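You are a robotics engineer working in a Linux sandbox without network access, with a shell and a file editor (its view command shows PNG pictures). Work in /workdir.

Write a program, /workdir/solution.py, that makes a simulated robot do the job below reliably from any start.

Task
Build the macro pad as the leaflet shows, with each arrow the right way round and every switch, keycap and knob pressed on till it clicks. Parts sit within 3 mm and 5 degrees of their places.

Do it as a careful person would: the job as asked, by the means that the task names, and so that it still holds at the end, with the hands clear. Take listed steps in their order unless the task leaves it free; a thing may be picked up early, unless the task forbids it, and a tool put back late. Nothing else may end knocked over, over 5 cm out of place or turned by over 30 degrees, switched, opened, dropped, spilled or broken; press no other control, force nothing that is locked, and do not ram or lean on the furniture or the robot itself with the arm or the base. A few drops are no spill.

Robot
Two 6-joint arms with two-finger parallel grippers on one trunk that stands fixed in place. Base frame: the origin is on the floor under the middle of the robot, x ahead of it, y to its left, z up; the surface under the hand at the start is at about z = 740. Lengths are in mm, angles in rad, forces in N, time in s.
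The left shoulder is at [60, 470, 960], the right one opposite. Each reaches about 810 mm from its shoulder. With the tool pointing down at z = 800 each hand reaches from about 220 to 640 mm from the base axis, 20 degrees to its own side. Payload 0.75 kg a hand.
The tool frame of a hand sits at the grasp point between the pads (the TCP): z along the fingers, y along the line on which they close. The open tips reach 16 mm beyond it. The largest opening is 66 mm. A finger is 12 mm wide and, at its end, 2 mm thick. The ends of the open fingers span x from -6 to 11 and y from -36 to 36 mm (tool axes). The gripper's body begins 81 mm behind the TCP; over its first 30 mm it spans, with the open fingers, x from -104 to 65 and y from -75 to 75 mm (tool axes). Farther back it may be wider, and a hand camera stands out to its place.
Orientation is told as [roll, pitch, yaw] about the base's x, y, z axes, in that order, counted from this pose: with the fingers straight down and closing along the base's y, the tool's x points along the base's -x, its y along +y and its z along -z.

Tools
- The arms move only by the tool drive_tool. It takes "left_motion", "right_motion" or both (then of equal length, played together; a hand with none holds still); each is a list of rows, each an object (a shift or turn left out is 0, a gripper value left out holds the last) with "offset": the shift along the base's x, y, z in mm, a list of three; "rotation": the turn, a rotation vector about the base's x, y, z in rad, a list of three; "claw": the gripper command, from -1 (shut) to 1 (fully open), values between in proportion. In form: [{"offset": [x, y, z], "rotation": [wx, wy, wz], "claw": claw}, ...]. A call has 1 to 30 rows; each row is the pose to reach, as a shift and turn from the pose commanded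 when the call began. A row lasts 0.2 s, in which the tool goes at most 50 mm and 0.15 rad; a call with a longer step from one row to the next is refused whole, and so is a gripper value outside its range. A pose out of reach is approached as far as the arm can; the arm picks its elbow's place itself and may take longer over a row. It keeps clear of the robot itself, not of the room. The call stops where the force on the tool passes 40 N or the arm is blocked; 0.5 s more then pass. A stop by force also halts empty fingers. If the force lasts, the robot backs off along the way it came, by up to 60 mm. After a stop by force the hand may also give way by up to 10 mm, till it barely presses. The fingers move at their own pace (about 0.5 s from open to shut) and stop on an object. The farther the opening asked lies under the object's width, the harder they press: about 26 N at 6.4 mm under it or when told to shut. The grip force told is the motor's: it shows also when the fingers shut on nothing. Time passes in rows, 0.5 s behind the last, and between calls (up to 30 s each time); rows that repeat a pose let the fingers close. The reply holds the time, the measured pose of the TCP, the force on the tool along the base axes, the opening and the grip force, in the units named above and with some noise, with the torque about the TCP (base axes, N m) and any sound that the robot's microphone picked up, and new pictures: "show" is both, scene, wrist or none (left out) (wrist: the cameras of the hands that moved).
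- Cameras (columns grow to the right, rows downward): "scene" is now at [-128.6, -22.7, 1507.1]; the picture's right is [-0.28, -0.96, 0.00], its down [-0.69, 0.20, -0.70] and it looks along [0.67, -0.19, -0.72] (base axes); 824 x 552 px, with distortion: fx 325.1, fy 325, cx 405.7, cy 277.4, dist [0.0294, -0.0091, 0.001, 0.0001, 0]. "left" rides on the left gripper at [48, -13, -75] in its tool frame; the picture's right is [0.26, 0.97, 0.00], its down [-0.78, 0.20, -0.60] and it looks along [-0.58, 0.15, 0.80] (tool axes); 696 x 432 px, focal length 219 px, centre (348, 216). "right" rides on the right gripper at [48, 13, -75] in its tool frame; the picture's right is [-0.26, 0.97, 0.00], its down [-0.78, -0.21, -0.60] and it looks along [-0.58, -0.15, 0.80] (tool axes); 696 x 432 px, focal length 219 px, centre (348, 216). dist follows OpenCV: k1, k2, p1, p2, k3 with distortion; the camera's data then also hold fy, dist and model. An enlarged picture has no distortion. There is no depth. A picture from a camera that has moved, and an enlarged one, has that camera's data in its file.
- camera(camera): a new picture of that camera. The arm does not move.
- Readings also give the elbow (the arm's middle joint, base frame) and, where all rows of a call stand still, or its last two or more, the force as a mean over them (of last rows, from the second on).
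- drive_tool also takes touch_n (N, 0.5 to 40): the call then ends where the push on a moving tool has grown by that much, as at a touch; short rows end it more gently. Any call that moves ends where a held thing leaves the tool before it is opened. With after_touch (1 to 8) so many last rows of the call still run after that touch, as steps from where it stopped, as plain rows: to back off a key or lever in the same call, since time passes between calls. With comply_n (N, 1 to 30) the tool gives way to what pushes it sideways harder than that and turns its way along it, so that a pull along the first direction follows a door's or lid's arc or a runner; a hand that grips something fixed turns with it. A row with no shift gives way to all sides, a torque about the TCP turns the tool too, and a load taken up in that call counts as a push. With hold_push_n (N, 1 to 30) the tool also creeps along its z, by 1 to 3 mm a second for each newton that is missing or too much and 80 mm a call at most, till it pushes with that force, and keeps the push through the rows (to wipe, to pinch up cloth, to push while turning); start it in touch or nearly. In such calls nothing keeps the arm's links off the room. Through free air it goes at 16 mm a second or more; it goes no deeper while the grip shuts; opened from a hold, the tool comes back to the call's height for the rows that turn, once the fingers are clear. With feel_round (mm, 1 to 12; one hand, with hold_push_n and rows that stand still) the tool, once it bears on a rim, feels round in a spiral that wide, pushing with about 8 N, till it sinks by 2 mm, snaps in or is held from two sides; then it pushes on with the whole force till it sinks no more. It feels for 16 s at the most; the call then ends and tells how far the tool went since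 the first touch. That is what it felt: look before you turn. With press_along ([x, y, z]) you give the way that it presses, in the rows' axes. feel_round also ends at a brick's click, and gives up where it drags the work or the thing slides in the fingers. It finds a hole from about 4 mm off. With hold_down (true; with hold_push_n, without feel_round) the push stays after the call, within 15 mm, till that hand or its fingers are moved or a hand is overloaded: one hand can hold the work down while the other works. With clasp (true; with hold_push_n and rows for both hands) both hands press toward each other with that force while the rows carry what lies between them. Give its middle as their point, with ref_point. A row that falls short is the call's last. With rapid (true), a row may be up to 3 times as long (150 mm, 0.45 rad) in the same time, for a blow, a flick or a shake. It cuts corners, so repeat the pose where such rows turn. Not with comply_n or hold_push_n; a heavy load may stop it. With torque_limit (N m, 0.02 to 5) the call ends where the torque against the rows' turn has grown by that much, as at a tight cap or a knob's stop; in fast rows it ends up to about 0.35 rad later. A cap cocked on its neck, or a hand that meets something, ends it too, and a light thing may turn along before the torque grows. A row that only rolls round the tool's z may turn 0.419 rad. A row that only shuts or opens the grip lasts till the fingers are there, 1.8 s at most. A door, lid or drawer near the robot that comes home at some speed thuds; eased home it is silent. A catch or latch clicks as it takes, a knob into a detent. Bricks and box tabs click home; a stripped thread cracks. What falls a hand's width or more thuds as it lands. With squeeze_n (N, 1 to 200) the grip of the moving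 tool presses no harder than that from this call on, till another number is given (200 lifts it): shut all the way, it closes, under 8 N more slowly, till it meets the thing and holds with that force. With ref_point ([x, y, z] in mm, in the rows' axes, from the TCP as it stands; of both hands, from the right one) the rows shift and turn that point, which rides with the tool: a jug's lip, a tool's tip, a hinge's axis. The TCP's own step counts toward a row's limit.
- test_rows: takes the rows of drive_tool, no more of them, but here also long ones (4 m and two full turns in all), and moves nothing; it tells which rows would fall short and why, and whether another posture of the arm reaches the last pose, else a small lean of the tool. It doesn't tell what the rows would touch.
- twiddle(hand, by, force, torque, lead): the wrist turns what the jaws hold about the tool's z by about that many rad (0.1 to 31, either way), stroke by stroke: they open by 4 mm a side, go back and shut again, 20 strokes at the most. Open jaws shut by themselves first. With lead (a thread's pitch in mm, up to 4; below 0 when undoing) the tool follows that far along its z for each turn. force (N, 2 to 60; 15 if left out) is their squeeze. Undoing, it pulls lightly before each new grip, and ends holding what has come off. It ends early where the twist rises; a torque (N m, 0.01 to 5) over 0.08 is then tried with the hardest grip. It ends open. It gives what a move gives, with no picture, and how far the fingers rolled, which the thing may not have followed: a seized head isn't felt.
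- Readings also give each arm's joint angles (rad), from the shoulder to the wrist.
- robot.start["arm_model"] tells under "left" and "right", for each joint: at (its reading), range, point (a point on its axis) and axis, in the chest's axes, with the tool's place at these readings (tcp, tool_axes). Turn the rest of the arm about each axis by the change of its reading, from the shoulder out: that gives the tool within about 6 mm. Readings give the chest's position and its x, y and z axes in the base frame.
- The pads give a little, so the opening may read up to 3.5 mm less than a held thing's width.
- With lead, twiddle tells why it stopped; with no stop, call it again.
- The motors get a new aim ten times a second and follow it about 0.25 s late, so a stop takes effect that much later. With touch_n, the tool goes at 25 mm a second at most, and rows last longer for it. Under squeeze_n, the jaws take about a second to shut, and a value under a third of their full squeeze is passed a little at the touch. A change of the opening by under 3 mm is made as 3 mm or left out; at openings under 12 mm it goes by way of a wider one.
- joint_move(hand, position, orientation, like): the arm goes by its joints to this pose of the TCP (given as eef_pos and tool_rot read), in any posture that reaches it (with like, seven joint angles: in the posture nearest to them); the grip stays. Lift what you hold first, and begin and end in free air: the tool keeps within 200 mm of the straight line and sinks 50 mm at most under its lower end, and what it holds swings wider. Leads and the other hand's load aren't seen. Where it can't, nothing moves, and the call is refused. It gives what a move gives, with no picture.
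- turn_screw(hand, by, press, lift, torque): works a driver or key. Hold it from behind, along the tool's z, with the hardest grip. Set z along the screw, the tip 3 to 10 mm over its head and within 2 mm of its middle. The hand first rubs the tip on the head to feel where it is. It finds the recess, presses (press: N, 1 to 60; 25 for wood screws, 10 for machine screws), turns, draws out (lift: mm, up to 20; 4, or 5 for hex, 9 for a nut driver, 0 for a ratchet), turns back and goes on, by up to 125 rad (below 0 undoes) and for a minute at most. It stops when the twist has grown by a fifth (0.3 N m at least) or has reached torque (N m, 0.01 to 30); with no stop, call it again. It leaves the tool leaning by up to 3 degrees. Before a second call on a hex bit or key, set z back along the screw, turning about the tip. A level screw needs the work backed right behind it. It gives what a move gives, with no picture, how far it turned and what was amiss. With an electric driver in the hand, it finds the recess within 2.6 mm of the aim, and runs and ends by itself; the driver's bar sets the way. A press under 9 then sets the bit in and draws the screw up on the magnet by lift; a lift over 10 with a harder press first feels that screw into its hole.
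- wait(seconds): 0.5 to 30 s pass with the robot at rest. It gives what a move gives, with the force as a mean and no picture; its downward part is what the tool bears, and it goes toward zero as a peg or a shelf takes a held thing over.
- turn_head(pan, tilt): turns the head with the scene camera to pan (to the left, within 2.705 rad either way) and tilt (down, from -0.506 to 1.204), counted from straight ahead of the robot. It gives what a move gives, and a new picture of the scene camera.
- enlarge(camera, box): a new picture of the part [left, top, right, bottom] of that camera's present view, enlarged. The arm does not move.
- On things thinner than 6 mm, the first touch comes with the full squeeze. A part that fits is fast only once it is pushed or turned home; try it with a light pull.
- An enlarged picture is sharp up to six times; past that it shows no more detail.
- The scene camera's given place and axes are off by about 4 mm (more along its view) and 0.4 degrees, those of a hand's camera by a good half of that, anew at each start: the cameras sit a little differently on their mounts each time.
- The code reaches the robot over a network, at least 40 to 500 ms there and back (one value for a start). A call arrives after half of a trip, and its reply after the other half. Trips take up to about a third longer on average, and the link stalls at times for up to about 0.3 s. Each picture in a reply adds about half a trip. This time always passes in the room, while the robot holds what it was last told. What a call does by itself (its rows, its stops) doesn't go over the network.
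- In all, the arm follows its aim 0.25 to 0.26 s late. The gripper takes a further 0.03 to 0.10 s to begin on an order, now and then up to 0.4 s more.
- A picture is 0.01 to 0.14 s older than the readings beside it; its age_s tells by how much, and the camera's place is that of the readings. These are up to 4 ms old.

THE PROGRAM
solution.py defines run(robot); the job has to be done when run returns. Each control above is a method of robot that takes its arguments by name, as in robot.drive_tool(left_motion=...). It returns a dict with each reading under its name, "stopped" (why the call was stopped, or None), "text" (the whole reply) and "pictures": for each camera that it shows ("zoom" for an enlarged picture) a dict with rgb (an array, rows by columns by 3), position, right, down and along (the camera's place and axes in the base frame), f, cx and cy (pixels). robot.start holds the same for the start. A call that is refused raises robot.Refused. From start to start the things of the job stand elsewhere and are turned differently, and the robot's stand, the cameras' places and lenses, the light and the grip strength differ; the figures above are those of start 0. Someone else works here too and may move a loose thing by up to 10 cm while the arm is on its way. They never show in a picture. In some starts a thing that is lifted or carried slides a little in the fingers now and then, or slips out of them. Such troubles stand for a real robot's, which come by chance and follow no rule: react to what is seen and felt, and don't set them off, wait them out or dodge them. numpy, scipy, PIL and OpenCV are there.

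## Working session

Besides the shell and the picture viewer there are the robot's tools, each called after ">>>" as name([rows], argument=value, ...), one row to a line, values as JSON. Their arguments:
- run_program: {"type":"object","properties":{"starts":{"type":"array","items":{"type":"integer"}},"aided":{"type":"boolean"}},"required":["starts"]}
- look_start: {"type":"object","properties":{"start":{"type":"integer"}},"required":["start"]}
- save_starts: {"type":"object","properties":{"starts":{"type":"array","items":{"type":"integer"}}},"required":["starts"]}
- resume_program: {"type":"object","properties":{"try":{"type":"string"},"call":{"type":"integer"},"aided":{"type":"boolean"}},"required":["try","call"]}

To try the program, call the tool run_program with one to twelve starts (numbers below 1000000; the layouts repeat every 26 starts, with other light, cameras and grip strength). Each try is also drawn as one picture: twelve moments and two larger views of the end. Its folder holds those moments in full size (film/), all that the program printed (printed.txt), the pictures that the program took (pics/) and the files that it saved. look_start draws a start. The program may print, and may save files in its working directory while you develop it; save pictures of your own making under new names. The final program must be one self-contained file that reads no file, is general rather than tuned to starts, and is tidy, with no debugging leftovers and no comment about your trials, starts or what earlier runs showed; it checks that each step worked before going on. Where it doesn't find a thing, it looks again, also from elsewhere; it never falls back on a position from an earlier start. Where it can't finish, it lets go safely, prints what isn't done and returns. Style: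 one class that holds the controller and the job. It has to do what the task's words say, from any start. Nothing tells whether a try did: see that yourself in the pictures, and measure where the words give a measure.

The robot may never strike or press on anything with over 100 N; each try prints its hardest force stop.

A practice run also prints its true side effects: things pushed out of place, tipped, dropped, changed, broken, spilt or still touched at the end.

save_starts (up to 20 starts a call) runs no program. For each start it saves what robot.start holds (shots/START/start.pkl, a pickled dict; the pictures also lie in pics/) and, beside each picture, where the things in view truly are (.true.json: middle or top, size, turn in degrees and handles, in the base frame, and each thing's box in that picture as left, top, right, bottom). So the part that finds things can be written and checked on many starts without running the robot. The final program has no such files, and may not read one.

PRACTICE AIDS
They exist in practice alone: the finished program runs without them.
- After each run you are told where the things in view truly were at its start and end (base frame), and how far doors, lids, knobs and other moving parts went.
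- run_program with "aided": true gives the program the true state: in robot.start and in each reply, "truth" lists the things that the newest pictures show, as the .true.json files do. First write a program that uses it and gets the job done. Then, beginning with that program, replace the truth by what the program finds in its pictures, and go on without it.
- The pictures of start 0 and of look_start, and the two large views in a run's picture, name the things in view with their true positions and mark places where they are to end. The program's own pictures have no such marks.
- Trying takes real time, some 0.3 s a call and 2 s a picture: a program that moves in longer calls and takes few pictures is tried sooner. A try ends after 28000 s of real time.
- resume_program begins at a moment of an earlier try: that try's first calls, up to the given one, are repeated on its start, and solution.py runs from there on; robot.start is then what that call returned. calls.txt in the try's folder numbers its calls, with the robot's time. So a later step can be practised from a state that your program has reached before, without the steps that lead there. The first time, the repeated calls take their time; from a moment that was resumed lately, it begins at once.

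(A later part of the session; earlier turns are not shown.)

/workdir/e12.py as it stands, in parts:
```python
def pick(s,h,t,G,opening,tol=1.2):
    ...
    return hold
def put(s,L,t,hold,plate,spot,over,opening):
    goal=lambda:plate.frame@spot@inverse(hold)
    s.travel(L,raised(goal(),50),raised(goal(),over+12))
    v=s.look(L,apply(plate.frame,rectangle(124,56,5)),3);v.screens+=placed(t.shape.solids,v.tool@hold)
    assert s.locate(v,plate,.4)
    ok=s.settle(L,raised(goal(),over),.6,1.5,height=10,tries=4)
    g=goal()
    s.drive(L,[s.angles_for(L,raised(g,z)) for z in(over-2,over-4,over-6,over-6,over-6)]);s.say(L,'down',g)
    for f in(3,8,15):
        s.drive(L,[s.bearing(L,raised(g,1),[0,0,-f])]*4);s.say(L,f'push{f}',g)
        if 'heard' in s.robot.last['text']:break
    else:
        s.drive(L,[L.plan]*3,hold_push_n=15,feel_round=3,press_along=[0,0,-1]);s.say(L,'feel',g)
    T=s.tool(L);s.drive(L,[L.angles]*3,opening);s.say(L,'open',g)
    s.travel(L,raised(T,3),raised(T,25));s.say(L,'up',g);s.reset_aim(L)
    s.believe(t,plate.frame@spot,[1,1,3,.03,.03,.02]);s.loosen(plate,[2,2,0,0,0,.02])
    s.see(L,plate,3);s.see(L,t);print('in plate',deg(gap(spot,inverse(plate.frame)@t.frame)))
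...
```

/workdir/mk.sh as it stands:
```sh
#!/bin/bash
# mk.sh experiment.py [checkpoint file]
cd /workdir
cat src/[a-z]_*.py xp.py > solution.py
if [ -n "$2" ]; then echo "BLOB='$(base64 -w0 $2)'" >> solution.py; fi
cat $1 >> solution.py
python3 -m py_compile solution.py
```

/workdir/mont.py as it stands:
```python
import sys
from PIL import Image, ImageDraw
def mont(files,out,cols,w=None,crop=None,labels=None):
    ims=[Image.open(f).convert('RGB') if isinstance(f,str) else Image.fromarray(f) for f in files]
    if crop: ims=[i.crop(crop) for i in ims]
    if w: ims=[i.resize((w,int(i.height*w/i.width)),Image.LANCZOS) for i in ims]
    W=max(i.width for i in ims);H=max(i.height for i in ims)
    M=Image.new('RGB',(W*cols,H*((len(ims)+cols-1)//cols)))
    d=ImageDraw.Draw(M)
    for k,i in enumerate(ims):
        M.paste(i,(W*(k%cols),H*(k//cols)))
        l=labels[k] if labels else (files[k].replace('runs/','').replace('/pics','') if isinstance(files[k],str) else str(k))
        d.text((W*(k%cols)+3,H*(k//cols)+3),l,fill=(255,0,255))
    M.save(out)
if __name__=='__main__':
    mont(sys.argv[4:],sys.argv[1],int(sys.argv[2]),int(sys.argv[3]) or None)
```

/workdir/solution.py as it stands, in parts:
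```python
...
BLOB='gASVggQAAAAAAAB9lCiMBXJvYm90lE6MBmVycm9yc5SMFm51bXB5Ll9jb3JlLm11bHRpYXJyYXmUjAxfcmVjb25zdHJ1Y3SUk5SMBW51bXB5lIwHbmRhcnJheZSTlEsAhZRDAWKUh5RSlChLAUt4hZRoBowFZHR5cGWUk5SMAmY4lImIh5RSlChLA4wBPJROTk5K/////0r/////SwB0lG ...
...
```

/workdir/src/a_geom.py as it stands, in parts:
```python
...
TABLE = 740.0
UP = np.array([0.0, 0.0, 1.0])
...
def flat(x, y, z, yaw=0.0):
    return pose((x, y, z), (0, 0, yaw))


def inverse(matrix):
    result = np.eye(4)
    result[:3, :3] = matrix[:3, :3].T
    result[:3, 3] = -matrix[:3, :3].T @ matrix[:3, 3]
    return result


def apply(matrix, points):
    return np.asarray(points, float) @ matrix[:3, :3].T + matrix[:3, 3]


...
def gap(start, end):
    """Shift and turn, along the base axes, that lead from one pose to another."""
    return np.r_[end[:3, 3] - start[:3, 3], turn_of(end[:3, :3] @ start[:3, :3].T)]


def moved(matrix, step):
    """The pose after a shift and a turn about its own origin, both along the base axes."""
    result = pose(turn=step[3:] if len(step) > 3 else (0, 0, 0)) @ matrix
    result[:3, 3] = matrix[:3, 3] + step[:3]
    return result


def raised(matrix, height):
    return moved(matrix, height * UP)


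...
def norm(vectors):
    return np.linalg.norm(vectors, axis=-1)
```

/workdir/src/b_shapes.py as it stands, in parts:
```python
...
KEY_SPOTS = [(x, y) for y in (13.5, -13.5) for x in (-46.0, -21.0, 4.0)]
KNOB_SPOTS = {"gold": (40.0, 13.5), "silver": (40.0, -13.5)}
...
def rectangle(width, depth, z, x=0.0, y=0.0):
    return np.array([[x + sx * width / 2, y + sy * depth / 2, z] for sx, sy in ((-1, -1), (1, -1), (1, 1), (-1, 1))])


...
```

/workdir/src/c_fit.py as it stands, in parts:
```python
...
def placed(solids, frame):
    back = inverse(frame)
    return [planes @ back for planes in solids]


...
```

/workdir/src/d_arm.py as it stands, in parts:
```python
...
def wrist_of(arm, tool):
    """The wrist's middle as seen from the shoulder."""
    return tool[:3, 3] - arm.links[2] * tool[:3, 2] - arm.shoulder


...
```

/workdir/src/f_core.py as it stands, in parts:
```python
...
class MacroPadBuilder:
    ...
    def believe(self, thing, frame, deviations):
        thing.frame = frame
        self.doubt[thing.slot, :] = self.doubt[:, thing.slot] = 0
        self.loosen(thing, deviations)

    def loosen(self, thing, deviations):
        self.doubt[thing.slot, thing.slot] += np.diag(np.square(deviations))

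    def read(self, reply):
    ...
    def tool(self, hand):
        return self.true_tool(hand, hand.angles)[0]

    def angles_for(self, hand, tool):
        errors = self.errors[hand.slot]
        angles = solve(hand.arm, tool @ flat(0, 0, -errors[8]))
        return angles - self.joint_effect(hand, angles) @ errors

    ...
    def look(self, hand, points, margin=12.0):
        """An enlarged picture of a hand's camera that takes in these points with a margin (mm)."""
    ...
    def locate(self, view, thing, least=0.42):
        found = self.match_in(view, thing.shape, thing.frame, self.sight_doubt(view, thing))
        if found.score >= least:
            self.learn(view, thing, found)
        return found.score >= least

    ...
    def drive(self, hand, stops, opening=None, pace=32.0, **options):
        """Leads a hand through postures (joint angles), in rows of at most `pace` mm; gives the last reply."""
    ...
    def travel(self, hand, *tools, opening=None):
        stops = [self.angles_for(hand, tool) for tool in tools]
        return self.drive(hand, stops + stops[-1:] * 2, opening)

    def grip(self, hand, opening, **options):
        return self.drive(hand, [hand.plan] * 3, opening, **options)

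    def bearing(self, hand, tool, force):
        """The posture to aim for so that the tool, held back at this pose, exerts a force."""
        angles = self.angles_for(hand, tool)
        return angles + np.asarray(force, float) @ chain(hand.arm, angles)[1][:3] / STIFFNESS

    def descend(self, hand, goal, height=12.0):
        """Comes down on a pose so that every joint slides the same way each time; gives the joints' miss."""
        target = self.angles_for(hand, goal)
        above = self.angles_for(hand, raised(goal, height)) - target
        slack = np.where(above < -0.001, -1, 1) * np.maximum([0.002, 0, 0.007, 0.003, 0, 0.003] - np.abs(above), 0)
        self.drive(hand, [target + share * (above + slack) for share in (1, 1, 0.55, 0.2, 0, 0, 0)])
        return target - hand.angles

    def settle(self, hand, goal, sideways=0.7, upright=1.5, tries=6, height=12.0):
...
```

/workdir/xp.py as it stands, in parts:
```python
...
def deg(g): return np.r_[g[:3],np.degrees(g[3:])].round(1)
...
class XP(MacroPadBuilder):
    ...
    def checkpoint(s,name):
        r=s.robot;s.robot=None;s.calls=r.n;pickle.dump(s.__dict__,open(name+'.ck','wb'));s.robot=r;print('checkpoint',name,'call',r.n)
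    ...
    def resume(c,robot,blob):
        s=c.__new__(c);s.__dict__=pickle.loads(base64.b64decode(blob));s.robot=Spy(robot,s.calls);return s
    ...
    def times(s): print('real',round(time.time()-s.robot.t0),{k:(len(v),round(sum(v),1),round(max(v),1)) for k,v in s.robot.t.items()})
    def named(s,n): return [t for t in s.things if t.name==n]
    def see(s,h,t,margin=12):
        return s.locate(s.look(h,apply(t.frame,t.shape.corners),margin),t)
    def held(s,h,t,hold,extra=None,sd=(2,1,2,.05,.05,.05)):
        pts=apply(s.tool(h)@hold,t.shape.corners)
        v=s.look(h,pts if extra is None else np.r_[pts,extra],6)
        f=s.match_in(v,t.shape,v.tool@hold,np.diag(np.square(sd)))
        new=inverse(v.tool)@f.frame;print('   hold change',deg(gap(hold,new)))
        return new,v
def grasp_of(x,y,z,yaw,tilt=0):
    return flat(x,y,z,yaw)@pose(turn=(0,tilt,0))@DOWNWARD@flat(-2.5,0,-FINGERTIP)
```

```bash
cd /workdir && head -52 runs/022_start7/printed.txt | cut -c1-240; python3 mont.py tmp/m.png 3 560 $(ls runs/022_start7/fit_*.jpg | tail -9)
```

```text
   fit 57 0.88 610 [-0.2 -0.2 -0.4  0.  -0.   0. ] sd [0.5 0.5 0.5 0.7 0.5 0.2]
     desc [-0.8 -0.8 -2.5  0.1  0.1 -0.1] [-2. -5.  2.  0.  2. -1.]
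     desc [-0.4 -0.5 -0.  -0.1  0.  -0.1] [-1.  0. -1. -2.  1.  1.]
[60] 101s plate held [470.2 106.9 769.3] F [-1.6  0.   3.8] o 55.2 | 
[62] 107s dragged [ 7.1  6.8  0.5  0.2 -0.3 -0.6] F [ 5.4 -2.2 -1.2] o 55.2 | 
   fit 65 0.88 604 [ 0.6 -0.7 -0.  -0.4  0.2 -1.2] sd [2.1 2.1 0.7 0.3 0.3 2.9]
checkpoint drag call 65
   fit 68 0.65 351 [ 1.2  0.4 -0.7 -0.1 -0.1 -0. ] sd [2.2 2.1 0.5 0.3 0.3 1.3]
     desc [-1.7  1.6 -0.6 -0.1  0.   0.1] [  2.   4. -11.  -2.   7.   3.]
     desc [-0.7  1.7 -1.3  0.2  0.1 -0. ] [ 1. -1. -4.  5.  2. -1.]
     desc [-0.1  0.2 -0.4  0.   0.1 -0.1] [ 1. -1.  0. -1. -1.  3.]
[72] 125s gripped [-0.   0.1 -0.3 -0.  -0.  -0.1] F [-0.2  0.   6.9] o 12.0 | 
   fit 74 0.55 265 [ 0.6 -0.  -0.1 -0.   0.7 -0. ] sd [2.  1.  0.3 1.7 1.7 1.7]
   hold change [-0.6  0.2  0.1  0.3  0.7  0. ]
hold vs plan [-0.7  0.1 -0.1  0.2  0.7 -0.1]
   fit 76 0.83 573 [-1.  2.  0. -0. -0.  0.] sd [0.5 0.5 0.5 0.3 0.3 0.2]
     desc [-0.3 -1.8  0.9 -0.2  0.1  0. ] [-2. -0.  4. -4. -2.  0.]
     desc [-0.5 -0.   0.8 -0.2 -0.   0.2] [ 0.  4. -5. -3.  4. -1.]
[79] 136s down [-0.4  0.3  4.1 -0.2 -0.   0.2] F [-1.6  1.1  6.2] o 12.0 | 
[80] 138s push3 [ 0.1  1.2  0.4 -0.2 -0.   0.3] F [ 0.  -0.5  4.5] o 12.0 | 
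[81] 139s push8 [ 0.2  1.2  0.  -0.   0.2  0.2] F [ 0.   0.  11.6] o 12.0 | 
[82] 141s push15 [ 0.7  0.8 -1.2  0.   0.1  0.3] F [ 2.9 -1.6 16.6] o 12.0 | heard: snap
[83] 142s open [ 1.3  0.4  1.8 -0.4 -0.2  0.4] F [ 2.3 -0.9 -1.1] o 20.0 | 
[84] 143s up [ 0.   1.6 26.5 -0.1  0.1  0.4] F [ 0.3 -1.2 -1.5] o 20.0 | 
   fit 86 0.76 691 [-0.1 -0.   0.1  0.   0.  -0.2] sd [2.  2.  0.4 0.3 0.3 1.2]
   fit 87 0.63 344 [ 0.5  0.1 -1.  -0.3 -0.3  0.3] sd [1.2 1.2 3.  1.7 1.7 1.2]
in plate [-0.1  0.5 -1.2  0.3 -0.2  0.5]
   fit 89 0.66 355 [-0.  -0.3 -0.7 -0.1 -0.1 -0.3] sd [2.1 2.1 0.5 0.3 0.3 1.2]
     desc [ 0.3  0.  -0.4  0.2  0.2 -0.1] [-0. -4.  6.  1. -6.  1.]
[91] 152s gripped [ 0.2  0.1 -0.6  0.2  0.2 -0.1] F [-0.4  0.2  3.1] o 12.0 | 
   fit 93 0.51 264 [ 0.7  0.4 -0.5  0.1 -0.4  0.6] sd [2.  1.  0.3 1.7 1.7 1.7]
   hold change [-0.8  0.3  0.5  0.  -0.4 -0.6]
hold vs plan [-0.6  0.1 -0.1  0.2 -0.6 -0.7]
   fit 95 0.79 606 [-0.   0.2  0.1 -0.1 -0.  -0. ] sd [0.5 0.5 0.4 0.3 0.3 0.2]
     desc [-0.6  1.9 -1.5  0.4  0.2 -0.1] [ 1. -3. -1.  4. -5. -0.]
     desc [ 0.9 -0.2  1.1 -0.3 -0.1  0.1] [ 2.  3. -0. -3.  2.  2.]
     desc [ 1.3 -1.7  1.  -0.2 -0.2  0.1] [-1. -1.  6.  0. -0. -3.]
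     desc [-1.2 -1.4  0.4  0.1 -0.1 -0.2] [-5.  1. -1.  3.  0. -4.]
[100] 166s down [ 0.3  0.8  3.6  0.  -0.  -0.3] F [-0.4  0.1  2.2] o 12.0 | 
[101] 168s push3 [ 0.4  0.8  0.6 -0.1  0.  -0.3] F [ 1.1 -1.2  3.2] o 12.0 | 
[102] 170s push8 [ 0.5  0.8  0.1  0.   0.1 -0.3] F [ 0.   0.2 10.5] o 12.0 | 
[103] 171s push15 [ 0.6  0.6 -1.2 -0.1  0.  -0.4] F [ 2.8 -4.1 16.6] o 12.0 | heard: snap
[104] 173s open [ 2.8  1.2  0.4 -0.4  0.  -0.5] F [ 0.3 -0.7 -2.6] o 20.0 | 
[105] 174s up [ 2.4  1.6 24.3 -0.3  0.1 -0.5] F [ 0.4  0.2 -2.2] o 20.0 | 
   fit 107 0.73 760 [-0.4 -0.1  0.1 -0.  -0.   0. ] sd [2.  2.  0.4 0.3 0.3 1.2]
   fit 108 0.65 352 [ 0.7 -0.3 -0.6 -0.5 -3.  -0.8] sd [1.2 1.2 3.  1.7 1.7 1.2]
in plate [ 0.2  1.1 -0.7  3.  -0.3 -0.8]
   fit 110 0.64 354 [ 0.   0.6 -0.8 -0.1 -0.   0.3] sd [2.1 2.1 0.5 0.3 0.3 1.2]
     desc [ 0.5  1.4 -1.1  0.  -0.1  0.1] [ 3. -1. -2.  2.  4. -1.]
     desc [-2.2  0.5 -1.4  0.   0.7 -0. ] [ 1. -3. -1. -6. -7.  5.]
     desc [ 1.2 -0.7  0.3 -0.  -0.2  0.1] [-1. -1.  3.  1.  2. -3.]
[114] 187s gripped [ 1.  -0.6 -0.3 -0.2 -0.3  0. ] F [ 1.8 -1.   7.2] o 12.0 | 
```

View /workdir/tmp/m.png

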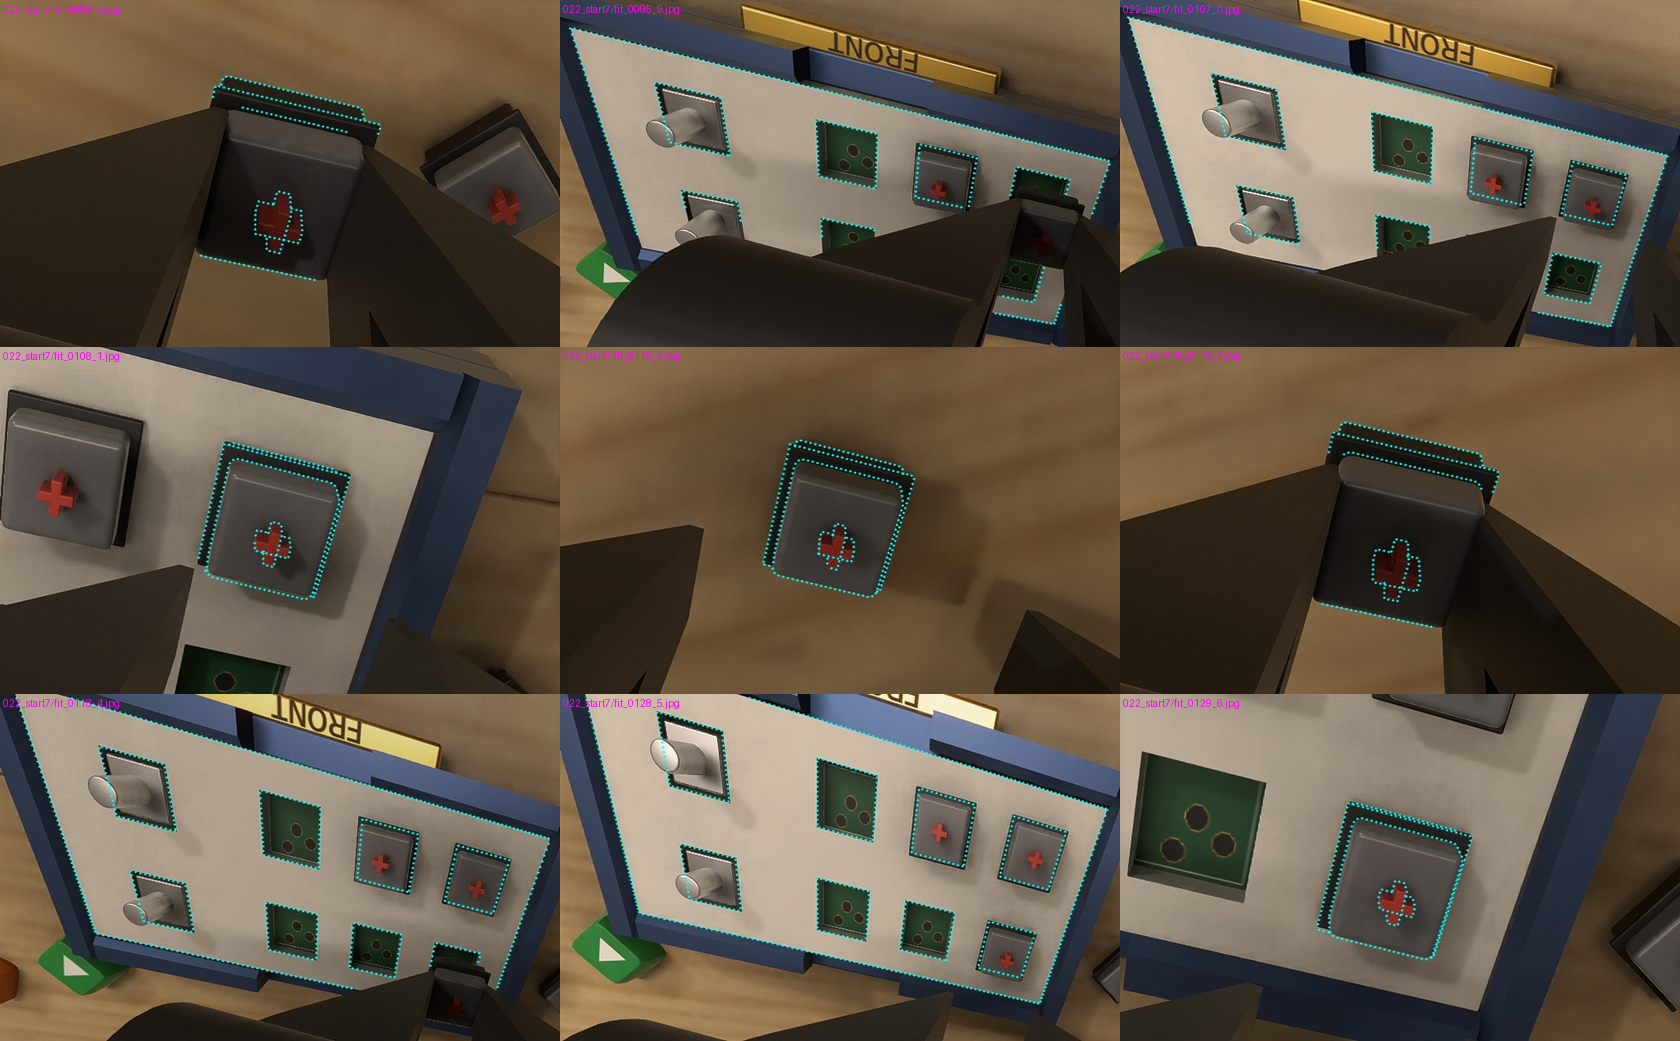

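```bash
cd /workdir
python3 - <<'EOF'
s=open('e12.py').read()
s=s[:s.index('def put(')]+'''
def ferry(s,h,t,x,y,tilt,z):
    az=np.arctan2(t.frame[1,3]-h.arm.shoulder[1],t.frame[0,3]-60)
    G=min((grasp_of(0,0,z,k*np.pi/2,tilt) for k in range(4)),key=lambda G:norm(wrist_of(h.arm,t.frame@G)))
    hold=pick(s,h,t,G,36,2)
    az=np.arctan2(y-h.arm.shoulder[1],x-60)
    F=min((flat(x,y,TABLE,az+k*np.pi/2) for k in range(4)),key=lambda F:norm(wrist_of(h.arm,F@G)))
    T=F@inverse(hold);s.travel(h,raised(s.tool(h),25),raised(T,60),raised(T,12));s.descend(h,raised(T,-1));s.grip(h,34)
    s.believe(t,F,[2,2,.2,.003,.003,.05]);s.travel(h,raised(T,30))
def run(robot):
    s=XP.resume(robot,BLOB);L,R=s.hands;s.read(robot.start)
    plate=s.named('plate')[0];c=s.named('green')[0]
    ferry(s,L,c,470,270,-.3,3)
    G=min((grasp_of(0,0,3,j*np.pi/2) for j in range(4)),key=lambda G:abs(s.angles_for(L,c.frame@G)[5]))
    hold=pick(s,L,c,G,34)
    spot=min((flat(*KEY_SPOTS[4],11.5,j*np.pi/2) for j in range(4)),key=lambda S:abs(s.angles_for(L,plate.frame@S@G)[5]))
    goal=lambda:plate.frame@spot@inverse(hold)
    s.travel(L,raised(goal(),50),raised(goal(),20))
    v=s.look(L,apply(plate.frame,rectangle(124,56,5)),3);v.screens+=placed(c.shape.solids,v.tool@hold)
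    assert s.locate(v,plate,.4)
    s.hold,s.spot=hold,spot;s.checkpoint('cap')
    rng=np.random.default_rng(0);g=goal()
    rel=lambda:deg(gap(np.eye(4),inverse(plate.frame@spot)@s.tool(L)@hold))
    for i in range(16):
        o=moved(g,[*rng.normal(0,.5,2),0])
        t=s.angles_for(L,o)
        s.drive(L,[s.angles_for(L,raised(o,z)) for z in(12,12,7,4,3,3)]);a=rel()
        s.drive(L,[s.angles_for(L,raised(o,z)) for z in(1.5,0,-1.5,-3,-3,-3)]);print(i,a[:3],rel(),L.force,'snap' if 'heard' in s.robot.last['text'] else '')
        if 'heard' in s.robot.last['text']:break
    s.times()
'''
open('e13.py','w').write(s)
EOF
./mk.sh e13.py runs/022_start7/sw3.ck
```

```text
(no output)
```

>>> resume_program(try="022_start7", call=129, aided=true)

```text
start 7: the program ran to its end; ended at 310 s after 52 calls; force stops 0; side effects: pad key3 is still touched; picture: runs/023_start7/film.png
truly, at the start (base frame, mm): macro pad case middle [470.0, 109.0, 750.0], turned 170.0 degrees; keypad circuit board middle [338.0, 306.0, 749.0], turned 147.0 degrees; switch plate middle [328.0, 60.0, 756.0], turned -87.0 degrees; key switch middle [462.0, 190.0, 748.0], turned -84.0 degrees; red keycap middle [521.0, -12.0, 746.0], turned -81.0 degrees; key switch middle [382.0, 211.0, 748.0], turned -127.0 degrees; orange keycap middle [471.0, -13.0, 746.0], turned -30.0 degrees; key switch middle [438.0, 283.0, 748.0], turned -110.0 degrees; yellow keycap middle [415.0, -25.0, 746.0], turned -67.0 degrees; key switch middle [579.0, 239.0, 748.0], turned -78.0 degrees; green keycap middle [459.0, 29.0, 746.0], turned 129.0 degrees; key switch middle [488.0, 275.0, 748.0], turned -121.0 degrees; blue keycap middle [512.0, -97.0, 746.0], turned -91.0 degrees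; key switch middle [478.0, 237.0, 748.0], turned -80.0 degrees; purple keycap middle [366.0, -108.0, 746.0], turned 160.0 degrees; gold knob middle [567.0, 296.0, 748.0], turned -112.0 degrees
truly, at the end (base frame, mm): macro pad case middle [415.0, 114.0, 750.0], turned -95.0 degrees; keypad circuit board middle [417.0, 114.0, 761.0], turned -95.0 degrees; switch plate middle [417.0, 114.0, 756.0], turned -95.0 degrees; key switch middle [441.0, 203.0, 748.0], turned -124.0 degrees; red keycap middle [521.0, -12.0, 746.0], turned -81.0 degrees; key switch middle [382.0, 211.0, 748.0], turned -127.0 degrees; orange keycap middle [471.0, -13.0, 746.0], turned -30.0 degrees; key switch middle [406.0, 136.0, 762.0], turned -94.0 degrees; yellow keycap middle [415.0, -25.0, 746.0], turned -67.0 degrees; key switch middle [579.0, 239.0, 748.0], turned -78.0 degrees; green keycap middle [404.0, 136.0, 771.0], turned 176.0 degrees; key switch middle [435.0, 159.0, 762.0], turned -96.0 degrees; blue keycap middle [512.0, -97.0, 746.0], turned -91.0 degrees; key switch middle [408.0, 161.0, 762.0], turned -95.0 degrees; purple keycap middle [366.0, -108.0, 746.0], turned 160.0 degrees; gold knob middle [567.0, 296.0, 748.0], turned -112.0 degrees
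   fit 131 0.61 231 [-1.2  0.8 -0.1 -0.   0.   0.4] sd [2.1 2.1 0.6 0.3 0.3 1.2]
     desc [ 2.2 -1.3  4.1 -0.1 -0.3 -0.1] [ 1.  2. 10.  3. -7.  0.]
     desc [ 0.7 -1.   1.8 -0.3 -0.1 -0.2] [ 1.  2.  2. -4.  1.  7.]
[134] 224s gripped [ 1.2 -1.5  2.  -0.3 -0.1 -0.2] F [-2.5  3.1 -0.4] o 16.9 | 
   fit 136 0.66 249 [-0.1 -0.5  0.4  0.1  0.3  0.2] sd [2.  1.  0.3 1.7 1.7 1.7]
   hold change [-0.4 -0.4 -0.3  0.1  0.2 -0.3]
hold vs plan [ 2.1 -0.3  1.   0.   0.5 -0.5]
     desc [ 1.6 -0.7  2.4 -0.  -0.5 -0.3] [-1.  4.  1.  5.  2.  1.]
   fit 142 0.66 227 [ 2.3 -0.1  1.1 -0.1  0.3 -0.5] sd [2.1 2.1 0.4 0.3 0.3 2.9]
     desc [ 0.2 -1.2  0.8 -0.2  0.1 -0.1] [-0. -0.  4. -6. -4.  6.]
     desc [-0.8  0.3 -0.9  0.  -0.1 -0.2] [-1.  1. -6.  2.  7.  1.]
[145] 243s gripped [ 1.  -0.2 -0.9 -0.2 -0.6 -0.2] F [-2.2  1.1  1.3] o 16.9 | 
   fit 147 0.66 244 [ 0.9 -0.4  0.3 -0.5  0.6 -1.2] sd [2.  1.  0.3 1.7 1.7 1.7]
   hold change [-1.   0.1 -0.3  0.7  0.3  1.2]
hold vs plan [ 0.1 -0.2 -1.2  0.8  0.9  1. ]
   fit 149 0.77 583 [-0.1 -0.3  0.  -0.   0.  -0. ] sd [0.5 0.5 0.4 0.2 0.3 0.2]
checkpoint cap call 149
0 [ 2.3 -0.4  1.2] [ 1.5  0.2  0.7  0.1  0.2 -0.2] [-3.1  1.7 11. ] 
1 [ 2.1 -0.2  1.1] [ 0.9  1.   0.7  0.1  0.2 -0.3] [-2.7  1.7 11.4] 
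2 [ 1.7 -0.6  1.5] [ 0.6  0.2  0.5  0.2  0.5 -0.3] [-2.6  1.6 11.1] 
3 [ 2.1 -1.1  1.3] [ 1.6 -0.7  0.9 -0.2  0.  -0.1] [-3.   2.5 11.8] 
4 [ 1.6 -0.5  1.3] [ 0.7  0.6  0.8 -0.1  0.2  0. ] [-3.1  1.6 11.4] 
5 [ 2.8 -1.6  1.7] [ 2.  -0.8  0.9 -0.   0.1 -0.2] [-4.3  3.6 12.2] 
6 [ 3.6 -1.3  1.4] [ 2.8 -0.6  0.8 -0.   0.  -0.2] [-3.6  3.3 11.6] 
7 [ 2.6 -0.7  1.6] [ 1.6  0.2  0.6  0.1  0.2 -0.2] [-4.   4.2 10.4] 
8 [ 2.9 -1.7  1.5] [ 1.9 -0.6  1.  -0.   0.1 -0.3] [-3.4  2.  11.9] 
9 [ 1.9 -1.4  1.4] [ 1.3 -0.9  0.9 -0.   0.1 -0.4] [-3.7  2.2 11.7] 
10 [ 1.5 -2.1  1.4] [ 1.  -0.9  0.9 -0.   0.1 -0.1] [-2.4  2.  10.3] 
11 [ 2.  -1.7  2.1] [ 1.3 -0.7  1.1 -0.   0.1 -0.1] [-3.   2.9 11.7] 
12 [-0.2 -0.3  1.9] [-0.3  0.  -1.6 -0.2  0.2 -0.1] [-1.3 -1.   6.2] 
13 [ 1.8 -0.5  2.3] [ 0.7  0.5  0.7  0.1  0.4 -0.1] [-1.2  1.5 10.3] 
14 [ 2.9 -1.3  1.4] [ 1.7 -0.   0.7  0.2  0.3 -0.2] [-2.4  2.7  9.8] 
15 [ 2.4 -0.6  1.5] [ 1.7 -0.   0.6  0.1  0.2 -0.1] [-3.7  2.8 11.4] 
real 242 {'drive_tool': (47, 233.9, 8.7), 'enlarge': (5, 7.6, 2.2)}
```

```bash
cd /workdir
cat > e14.py <<'EOF'
def run(robot):
    s=XP.resume(robot,BLOB);L,R=s.hands;s.read(robot.start)
    plate=s.named('plate')[0];c=s.named('green')[0];hold,spot=s.hold,s.spot
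    C=raised(plate.frame@spot,.8)
    rel=lambda:deg(gap(np.eye(4),inverse(C)@s.tool(L)@hold))
    inward=np.r_[L.arm.shoulder[:2]-C[:2,3],0];inward/=norm(inward)
    u=max((C[:3,:3]@np.array([a,b,0])/2**.5 for a in(1,-1) for b in(1,-1)),key=lambda u:u@inward);v=np.cross(UP,u)
    print('u in cap',u@C[:3,:3],'inward',inward@C[:3,:3])
    for th,f,e in((.18,3,(0,0)),(.18,3,(0,1.2)),(.18,3,(0,-1.2)),(.18,3,(1.2,0)),(.12,2,(0,1.2)),(.12,2,(0,-1.2)),(.18,1.5,(0,1.2)),(.18,1.5,(0,-1.2))):
        O=moved(C,e[0]*u+e[1]*v)
        P=lambda m,z,t:moved(O,np.r_[m*u+z*UP,t*v])@inverse(hold)
        print('trial',th,f,e)
        s.settle(L,P(2.2,3.5,th),1,1.5,tries=2,height=10)
        s.drive(L,[s.angles_for(L,P(2.2,z,th)) for z in(2,.5,-.7,-.7,-.7)]);print('  touch',rel(),L.force@C[:3,:3])
        s.drive(L,[s.bearing(L,P(m,z,th),-f*k*u) for m,z,k in((1.5,-.7,.5),(.7,-.7,1),(0,-1,1),(0,-1.5,1),(0,-2,1),(0,-2,1),(0,-2,1))]);print('  slide',rel(),L.force@C[:3,:3])
        s.drive(L,[s.bearing(L,P(0,z,th*t),-f*k*u) for z,t,k in((-2.3,.7,1),(-2.6,.4,1),(-3,.1,.5),(-3.5,0,0),(-3.5,0,0),(-3.5,0,0))]);print('  level',rel(),L.force@C[:3,:3],'snap' if 'heard' in s.robot.last['text'] else '')
        if 'heard' in s.robot.last['text']:break
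        s.travel(L,raised(s.tool(L),4),raised(s.tool(L),20))
        w=s.look(L,apply(plate.frame,rectangle(124,56,5)),3);w.screens+=placed(c.shape.solids,w.tool@hold)
        s.loosen(plate,[2,2,0,0,0,.02]);assert s.locate(w,plate,.4);C=raised(plate.frame@spot,.8)
    s.held(L,c,hold,sd=(2,1,.3,.03,.03,.03))
    s.times()
EOF
./mk.sh e14.py runs/023_start7/cap.ck
```

```text
(no output)
```

>>> resume_program(try="023_start7", call=149, aided=true)

```text
start 7: the program ran to its end; ended at 337 s after 53 calls; force stops 0; side effects: pad key3 is still touched; picture: runs/024_start7/film.png
truly, at the start (base frame, mm): macro pad case middle [470.0, 109.0, 750.0], turned 170.0 degrees; keypad circuit board middle [338.0, 306.0, 749.0], turned 147.0 degrees; switch plate middle [328.0, 60.0, 756.0], turned -87.0 degrees; key switch middle [462.0, 190.0, 748.0], turned -84.0 degrees; red keycap middle [521.0, -12.0, 746.0], turned -81.0 degrees; key switch middle [382.0, 211.0, 748.0], turned -127.0 degrees; orange keycap middle [471.0, -13.0, 746.0], turned -30.0 degrees; key switch middle [438.0, 283.0, 748.0], turned -110.0 degrees; yellow keycap middle [415.0, -25.0, 746.0], turned -67.0 degrees; key switch middle [579.0, 239.0, 748.0], turned -78.0 degrees; green keycap middle [459.0, 29.0, 746.0], turned 129.0 degrees; key switch middle [488.0, 275.0, 748.0], turned -121.0 degrees; blue keycap middle [512.0, -97.0, 746.0], turned -91.0 degrees; key switch middle [478.0, 237.0, 748.0], turned -80.0 degrees; purple keycap middle [366.0, -108.0, 746.0], turned 160.0 degrees; gold knob middle [567.0, 296.0, 748.0], turned -112.0 degrees
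truly, at the end (base frame, mm): macro pad case middle [415.0, 114.0, 750.0], turned -95.0 degrees; keypad circuit board middle [418.0, 114.0, 761.0], turned -95.0 degrees; switch plate middle [418.0, 114.0, 756.0], turned -95.0 degrees; key switch middle [441.0, 203.0, 748.0], turned -124.0 degrees; red keycap middle [521.0, -12.0, 746.0], turned -81.0 degrees; key switch middle [382.0, 211.0, 748.0], turned -127.0 degrees; orange keycap middle [471.0, -13.0, 746.0], turned -30.0 degrees; key switch middle [406.0, 136.0, 762.0], turned -94.0 degrees; yellow keycap middle [415.0, -25.0, 746.0], turned -67.0 degrees; green keycap middle [407.0, 136.0, 791.0], turned 176.0 degrees; key switch middle [435.0, 159.0, 762.0], turned -96.0 degrees; blue keycap middle [512.0, -97.0, 746.0], turned -91.0 degrees; key switch middle [408.0, 161.0, 762.0], turned -95.0 degrees; purple keycap middle [366.0, -108.0, 746.0], turned 160.0 degrees; gold knob middle [567.0, 296.0, 748.0], turned -112.0 degrees; silver knob middle [452.0, -65.0, 748.0], turned -6.0 degrees
 0.1  0.4  0.1  0.  -0.  -0. ] sd [2.1 2.1 0.4 0.2 0.2 1.2]
trial 0.18 3 (0, -1.2)
     desc [ 0.4 -0.7  0.5 -0.1  0.   0. ] [ 0. -0.  3. -2. -1.  2.]
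  touch [ 0.5 -2.   0.5  7.4  7.4  0. ] [0.15 0.61 1.6 ]
  slide [-0.9  1.7  1.1  7.5  7.3 -0.1] [ 5.49 -3.69  2.43]
  level [-0.8  0.9 -2.2  0.2 -0.   0.2] [ 3.91 -1.3   0.62] 
   fit 169 0.74 646 [ 0.1 -0.4 -0.1  0.  -0.   0. ] sd [2.1 2.1 0.4 0.2 0.2 1.2]
trial 0.18 3 (1.2, 0)
     desc [-1.1  0.1  0.6 -0.  -0.2 -0.1] [-3.  5. -7.  4.  5. -4.]
     desc [1.  0.  0.2 0.  0.1 0.1] [ 2. -2.  5. -2. -5.  1.]
  touch [ 1.  -2.3  0.5  7.3  7.3  0.2] [-0.11 -0.11  3.6 ]
  slide [-0.8  1.2  0.3  7.5  7.3  0.2] [ 3.98 -5.01  2.42]
  level [-0.2 -0.7 -2.1  0.2  0.   0. ] [ 2.28 -2.33  1.01] 
   fit 176 0.73 636 [ 0.2  0.3 -0.  -0.   0.  -0. ] sd [2.1 2.1 0.4 0.2 0.2 1.2]
trial 0.12 2 (0, 1.2)
     desc [ 0.1  0.  -0.4 -0.1  0.  -0. ] [ 1. -1. -0. -2.  1.  3.]
  touch [ 2.4 -0.6  0.4  4.9  4.8 -0. ] [ 0.82 -0.53  5.1 ]
  slide [-0.9  1.7  0.3  5.1  4.8 -0. ] [ 4.42 -2.86  2.92]
  level [-0.3  1.5 -2.2  0.1 -0.3  0.3] [ 3.22 -2.86  1.42] 
   fit 182 0.73 639 [-0.3 -0.3 -0.1 -0.   0.   0. ] sd [2.1 2.1 0.4 0.2 0.2 1.2]
trial 0.12 2 (0, -1.2)
     desc [ 0.8  0.7 -0.6  0.1  0.3  0.1] [ 3. -4.  6. -3. -7.  4.]
     desc [ 0.8 -0.8 -0.  -0.4 -0.2  0.2] [ 1.  0. -1. -4.  9. -0.]
  touch [ 0.1 -3.1  0.8  4.8  5.  -0. ] [ 2.16 -0.93  3.31]
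  slide [-0.8  1.3 -0.5  4.7  4.8 -0.2] [ 3.95 -4.51  2.52]
  level [-0.7  0.7 -1.9 -0.1 -0.1 -0.1] [ 3.04 -1.77  0.92] 
   fit 189 0.73 638 [ 0.2  0.3  0.1  0.  -0.   0. ] sd [2.1 2.1 0.4 0.2 0.2 1.2]
trial 0.18 1.5 (0, 1.2)
     desc [ 0.2  0.   1.2  0.1 -0.1 -0.2] [-1.  2.  0.  4. -2.  0.]
  touch [ 2.4 -1.3  0.4  7.1  7.3 -0. ] [1.27 0.2  4.01]
  slide [-0.7  1.7  0.1  7.2  7.4  0.1] [ 4.23 -2.98  2.42]
  level [ 0.2  0.1 -2.  -0.1 -0.1  0.1] [ 2.1  -1.24  1.11] 
   fit 195 0.74 632 [-0.   0.4 -0.   0.  -0.  -0. ] sd [2.1 2.1 0.4 0.2 0.2 1.2]
trial 0.18 1.5 (0, -1.2)
     desc [-0.3 -0.5  1.   0.3 -0.1 -0.3] [-3.  1.  2.  7. -5. -2.]
  touch [ 1.2 -2.6  0.6  7.   7.4 -0.3] [ 1.3  -1.4   2.91]
  slide [-0.7  1.1  0.4  7.2  7.4 -0.2] [ 3.25 -3.16  1.52]
  level [-0.8  0.6 -1.5  0.  -0.1 -0.1] [ 2.38 -2.32  1.91] 
   fit 201 0.74 641 [-0.3 -0.2 -0.   0.1  0.   0.1] sd [2.1 2.1 0.4 0.2 0.2 1.2]
   fit 202 0.64 247 [-0.3 -0.1  0.2 -0.6  0.   0.5] sd [2.  1.  0.3 1.7 1.7 1.7]
   hold change [ 0.3 -0.2 -0.2  0.5  0.  -0.5]
real 254 {'drive_tool': (44, 239.6, 9.4), 'enlarge': (9, 13.1, 1.6)}
```

```bash
cd /workdir && head -16 runs/024_start7/printed.txt | cut -c1-200
```

```text
u in cap [ 0.71 -0.71 -0.  ] inward [ 0.77 -0.64  0.  ]
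trial 0.18 3 (0, 0)
     desc [-2.   1.7 -2.2  0.  -0.2 -0.1] [ -1.   3. -16.   4.  16.  -2.]
     desc [-1.2  0.8 -1.4  0.4  0.4 -0.2] [-1. -4.  3.  0. -9.  3.]
  touch [ 1.3 -1.3  0.1  7.5  7.5  0. ] [ 0.31 -0.37  3.4 ]
  slide [-1.   1.5  0.9  7.5  7.4  0. ] [ 5.43 -5.5   1.03]
  level [-0.6  1.2 -2.1  0.2 -0.1  0.2] [ 3.93 -1.6   0.72] 
   fit 156 0.74 632 [-0.1 -0.4 -0.  -0.   0.   0. ] sd [2.  2.  0.4 0.2 0.2 1.2]
trial 0.18 3 (0, 1.2)
     desc [-0.5 -1.1  0.4 -0.2 -0.1  0. ] [-2.  1. -2. -1.  4. -3.]
     desc [-0.6 -0.1  0.3  0.  -0.1  0.3] [ -2.   2.  -3.   6.   2. -12.]
  touch [ 3.1 -1.1  0.1  7.2  7.4  0.2] [1.38 0.11 2.41]
  slide [-1.1  1.2  0.6  7.5  7.4  0. ] [ 5.75 -5.87  3.33]
  level [-0.2 -0.2 -1.8 -0.1  0.2  0.3] [ 1.88 -2.36  0.71] 
   fit 163 0.73 641 [ 0.1  0.4  0.1  0.  -0.  -0. ] sd [2.1 2.1 0.4 0.2 0.2 1.2]
trial 0.18 3 (0, -1.2)
```

```bash
cd /workdir
python3 - <<'EOF'
s=open('e13.py').read()
s=s[:s.index('def run(')]+'''
def funnel(s,L,hold,C,u,sgn,th,f,e=(0,0)):
    v=np.cross(UP,u)
    rel=lambda:deg(gap(np.eye(4),inverse(C)@s.tool(L)@hold))
    O=moved(C,e[0]*u+e[1]*v)
    P=lambda m,z,t:moved(O,np.r_[sgn*m*u+z*UP,t*v])@inverse(hold)
    print('trial',th,f,e)
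    s.settle(L,P(2.2,3.5,th),1,1.5,tries=2,height=10)
    s.drive(L,[s.angles_for(L,P(2.2,z,th)) for z in(2,.5,-.7,-.7,-.7)]);print('  touch',rel(),L.force@C[:3,:3])
    s.drive(L,[s.bearing(L,P(m,z,th),-sgn*f*k*u) for m,z,k in((1.5,-.7,.5),(.7,-.7,1),(0,-1,1),(0,-1.5,1),(0,-2,1),(0,-2,1),(0,-2,1))]);print('  slide',rel(),L.force@C[:3,:3])
    s.drive(L,[s.bearing(L,P(0,z,th*t),-sgn*f*k*u) for z,t,k in((-2.3,.7,1),(-2.6,.4,1),(-3,.1,.5),(-3.5,0,0),(-3.5,0,0),(-3.5,0,0))]);print('  level',rel(),L.force@C[:3,:3],'snap' if 'heard' in s.robot.last['text'] else '')
    return rel
def snap(s,L,hold,C,rel,depth,opening):
    for f in(0,5,10,15,20,25):
        s.drive(L,[s.bearing(L,raised(C,-depth)@inverse(hold),[0,0,-f])]*4);h=[l for l in s.robot.last['text'].split('\\n') if 'heard' in l];print('  push',f,rel(),L.force@C[:3,:3],h)
        if h:break
    T=s.tool(L);s.drive(L,[L.angles]*3,opening);print('  open',rel());s.travel(L,raised(T,3),raised(T,25))
def replate(s,L,plate,t,hold):
    w=s.look(L,apply(plate.frame,rectangle(124,56,5)),3);w.screens+=placed(t.shape.solids,w.tool@hold)
    s.loosen(plate,[2,2,0,0,0,.02]);assert s.locate(w,plate,.4)
def inw(L,C):
    inward=np.r_[L.arm.shoulder[:2]-C[:2,3],0];return inward/norm(inward)
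def diag(L,C): return max((C[:3,:3]@np.array([a,b,0])/2**.5 for a in(1,-1) for b in(1,-1)),key=lambda u:u@inw(L,C))
def run(robot):
    s=XP.resume(robot,BLOB);L,R=s.hands;s.read(robot.start)
    plate=s.named('plate')[0];c=s.named('green')[0];hold,spot=s.hold,s.spot
    C=raised(plate.frame@spot,.8)
    rel=funnel(s,L,hold,C,diag(L,C),1,.14,2);snap(s,L,hold,C,rel,4.5,24)
    s.believe(c,raised(C,-5),[1,1,3,.03,.03,.02]);s.see(L,c);print('cap in plate',deg(gap(spot,inverse(plate.frame)@c.frame)))
    k=s.named('gold')[0];k.frame=flat(*k.frame[:3,3],-.33)
    hold=pick(s,L,k,grasp_of(0,0,5,0,-.3),38)
    C=lambda:flat(*apply(plate.frame,[*KNOB_SPOTS['gold'],16.6]),-.75)
    s.travel(L,raised(s.tool(L),20),raised(C(),50)@inverse(hold),raised(C(),20)@inverse(hold));replate(s,L,plate,k,hold)
    s.hold=hold;s.checkpoint('knob')
    for th,f,e in((.18,2,(0,0)),(.18,2,(0,1.2)),(.18,2,(0,-1.2)),(.18,2,(1.2,0)),(.18,2,(-1.2,0))):
        rel=funnel(s,L,hold,C(),inw(L,C()),1,th,f,e)
        s.travel(L,raised(s.tool(L),4),raised(s.tool(L),20));replate(s,L,plate,k,hold)
    rel=funnel(s,L,hold,C(),inw(L,C()),1,.18,2);snap(s,L,hold,C(),rel,9,26)
    s.believe(k,raised(C(),-10),[1,1,3,.03,.03,.02]);s.see(L,k);print('knob in plate',(inverse(plate.frame)@k.frame)[:3,3])
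    s.times()
'''
open('e15.py','w').write(s)
EOF
./mk.sh e15.py runs/023_start7/cap.ck
```

```text
(no output)
```

>>> resume_program(try="023_start7", call=149, aided=true)

```text
start 7: the program ran to its end; ended at 359 s after 67 calls; force stops 0; side effects: none; picture: runs/025_start7/film.png
truly, at the start (base frame, mm): macro pad case middle [470.0, 109.0, 750.0], turned 170.0 degrees; keypad circuit board middle [338.0, 306.0, 749.0], turned 147.0 degrees; switch plate middle [328.0, 60.0, 756.0], turned -87.0 degrees; key switch middle [462.0, 190.0, 748.0], turned -84.0 degrees; red keycap middle [521.0, -12.0, 746.0], turned -81.0 degrees; key switch middle [382.0, 211.0, 748.0], turned -127.0 degrees; orange keycap middle [471.0, -13.0, 746.0], turned -30.0 degrees; key switch middle [438.0, 283.0, 748.0], turned -110.0 degrees; yellow keycap middle [415.0, -25.0, 746.0], turned -67.0 degrees; key switch middle [579.0, 239.0, 748.0], turned -78.0 degrees; green keycap middle [459.0, 29.0, 746.0], turned 129.0 degrees; key switch middle [488.0, 275.0, 748.0], turned -121.0 degrees; blue keycap middle [512.0, -97.0, 746.0], turned -91.0 degrees; key switch middle [478.0, 237.0, 748.0], turned -80.0 degrees; purple keycap middle [366.0, -108.0, 746.0], turned 160.0 degrees; gold knob middle [567.0, 296.0, 748.0], turned -112.0 degrees
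truly, at the end (base frame, mm): macro pad case middle [415.0, 114.0, 750.0], turned -95.0 degrees; keypad circuit board middle [417.0, 114.0, 761.0], turned -95.0 degrees; switch plate middle [417.0, 114.0, 756.0], turned -95.0 degrees; key switch middle [441.0, 203.0, 748.0], turned -124.0 degrees; red keycap middle [521.0, -12.0, 746.0], turned -81.0 degrees; key switch middle [382.0, 211.0, 748.0], turned -127.0 degrees; orange keycap middle [471.0, -13.0, 746.0], turned -30.0 degrees; key switch middle [405.0, 136.0, 762.0], turned -94.0 degrees; yellow keycap middle [415.0, -25.0, 746.0], turned -67.0 degrees; green keycap middle [404.0, 137.0, 769.0], turned 177.0 degrees; key switch middle [434.0, 159.0, 762.0], turned -96.0 degrees; blue keycap middle [512.0, -97.0, 746.0], turned -91.0 degrees; key switch middle [407.0, 161.0, 762.0], turned -95.0 degrees; purple keycap middle [366.0, -108.0, 746.0], turned 160.0 degrees; gold knob middle [435.0, 66.0, 769.0], turned -131.0 degrees; silver knob middle [452.0, -65.0, 748.0], turned -6.0 degrees
  0.2 -0.  -0.  -0.1] sd [2.1 2.1 0.4 0.2 0.3 1.2]
trial 0.18 2 (0, 1.2)
     desc [-0.6  0.8 -1.   0.1  0.   0. ] [-0. -0. -4.  2.  3. -2.]
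  touch [ -3.3  -0.7  -0.   -0.9 -10.4   0.1] [-3.05 -0.1   6.3 ]
  slide [  4.6  -1.4   1.9  -0.9 -11.    0. ] [-1.72 -0.65  1.2 ]
  level [ 2.9 -0.4  1.   0.1 -0.5 -0. ] [-2.31  0.72  2.9 ] 
   fit 184 0.75 669 [ 0.2  0.3 -0.1 -0.   0.  -0. ] sd [2.1 2.1 0.4 0.2 0.3 1.2]
trial 0.18 2 (0, -1.2)
     desc [-1.2  1.  -1.2  0.1 -0.  -0.2] [-1.  1. -7.  3.  5. -0.]
     desc [-0.4  0.2 -0.5 -0.   0.3  0.1] [  1.  -1.   1. -10.  -3.   6.]
  touch [ -2.5   1.    0.5  -1.  -10.1   0.2] [-3.49 -0.65  6.  ]
  slide [  6.1   1.1   2.6  -0.7 -11.2  -0. ] [-1.4   0.33  1.3 ]
  level [ 3.1  1.4  0.8 -0.1 -0.7  0.2] [-3.48 -0.37  3.4 ] 
   fit 191 0.75 645 [-0.3  0.3 -0.   0.   0.   0. ] sd [2.1 2.1 0.4 0.2 0.2 1.2]
trial 0.18 2 (1.2, 0)
     desc [-0.1  0.5 -0.7 -0.2  0.3  0.1] [  3.  -1.  -2. -17.   3.  14.]
  touch [ -3.6   0.4   0.4  -1.1 -10.4   0.1] [-1.8   1.05  3.9 ]
  slide [  4.3   0.7   2.6  -0.8 -11.3   0. ] [-0.99 -0.11  0.1 ]
  level [ 2.4  0.9  1.3 -0.2 -0.7  0.3] [-3.34 -0.52  2.3 ] 
   fit 197 0.76 645 [ 0.1 -0.3 -0.  -0.   0.  -0.1] sd [2.1 2.1 0.4 0.2 0.2 1.2]
trial 0.18 2 (-1.2, 0)
     desc [ 0.3  0.8 -0.2 -0.   0.1  0.2] [ 1.  0. -1.  0.  0. -3.]
  touch [ -1.7   1.2   0.7  -0.9 -10.2   0.5] [-3.54 -0.16  6.7 ]
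  slide [  5.2  -0.7   2.4  -1.  -10.9  -0.1] [-5.11 -0.39  2.3 ]
  level [ 4.6 -0.3  1.1 -0.1 -0.9 -0. ] [-2.83  0.1   4.1 ] 
   fit 203 0.76 651 [-0.  -0.1 -0.1 -0.  -0.   0. ] sd [2.1 2.1 0.4 0.2 0.2 1.2]
trial 0.18 2 (0, 0)
     desc [-0.2 -0.6  0.3  0.   0.   0.1] [-2. -0.  2.  4. -3. -7.]
  touch [ -2.1  -0.3   0.5  -0.9 -10.4   0. ] [-2.65 -0.97  4.7 ]
  slide [  3.9  -0.1   2.   -1.  -10.9  -0. ] [-4.82 -0.11  2.4 ]
  level [ 3.6  0.2  1.2 -0.  -0.7  0.3] [-1.05  0.39  4.  ] 
  push 0 [ 5.3  0.   0.8 -0.1 -1.   0.3] [-4.73  0.24 10.5 ] []
  push 5 [ 5.3 -0.   0.6 -0.3 -1.1  0.3] [-1.61  0.41 17.9 ] []
  push 10 [ 5.3  0.   0.4 -0.3 -1.1  0.3] [ 2.4  -0.09 19.7 ] []
  push 15 [ 4.9 -0.1 -2.4 -0.4 -0.9  0.6] [ 6.15 -0.29 20.1 ] []
  push 20 [  1.   -0.6 -12.   -0.4  -0.1   0.7] [ 9.06 -1.95 16.1 ] []
  push 25 [ -0.9  -0.9 -14.8  -0.4   0.4   0.5] [12.04 -1.63 23.1 ] []
  open [  1.9   0.1 -11.5  -0.6   0.    0.7]
   fit 216 0.32 273 [ 2.5 -2.2  6.3  2.8  1.1 -0. ] sd [1.2 1.2 3.  1.7 1.7 1.2]
knob in plate [39.96 13.46  6.6 ]
real 304 {'drive_tool': (57, 288.5, 8.6), 'enlarge': (10, 14.3, 1.7)}
```

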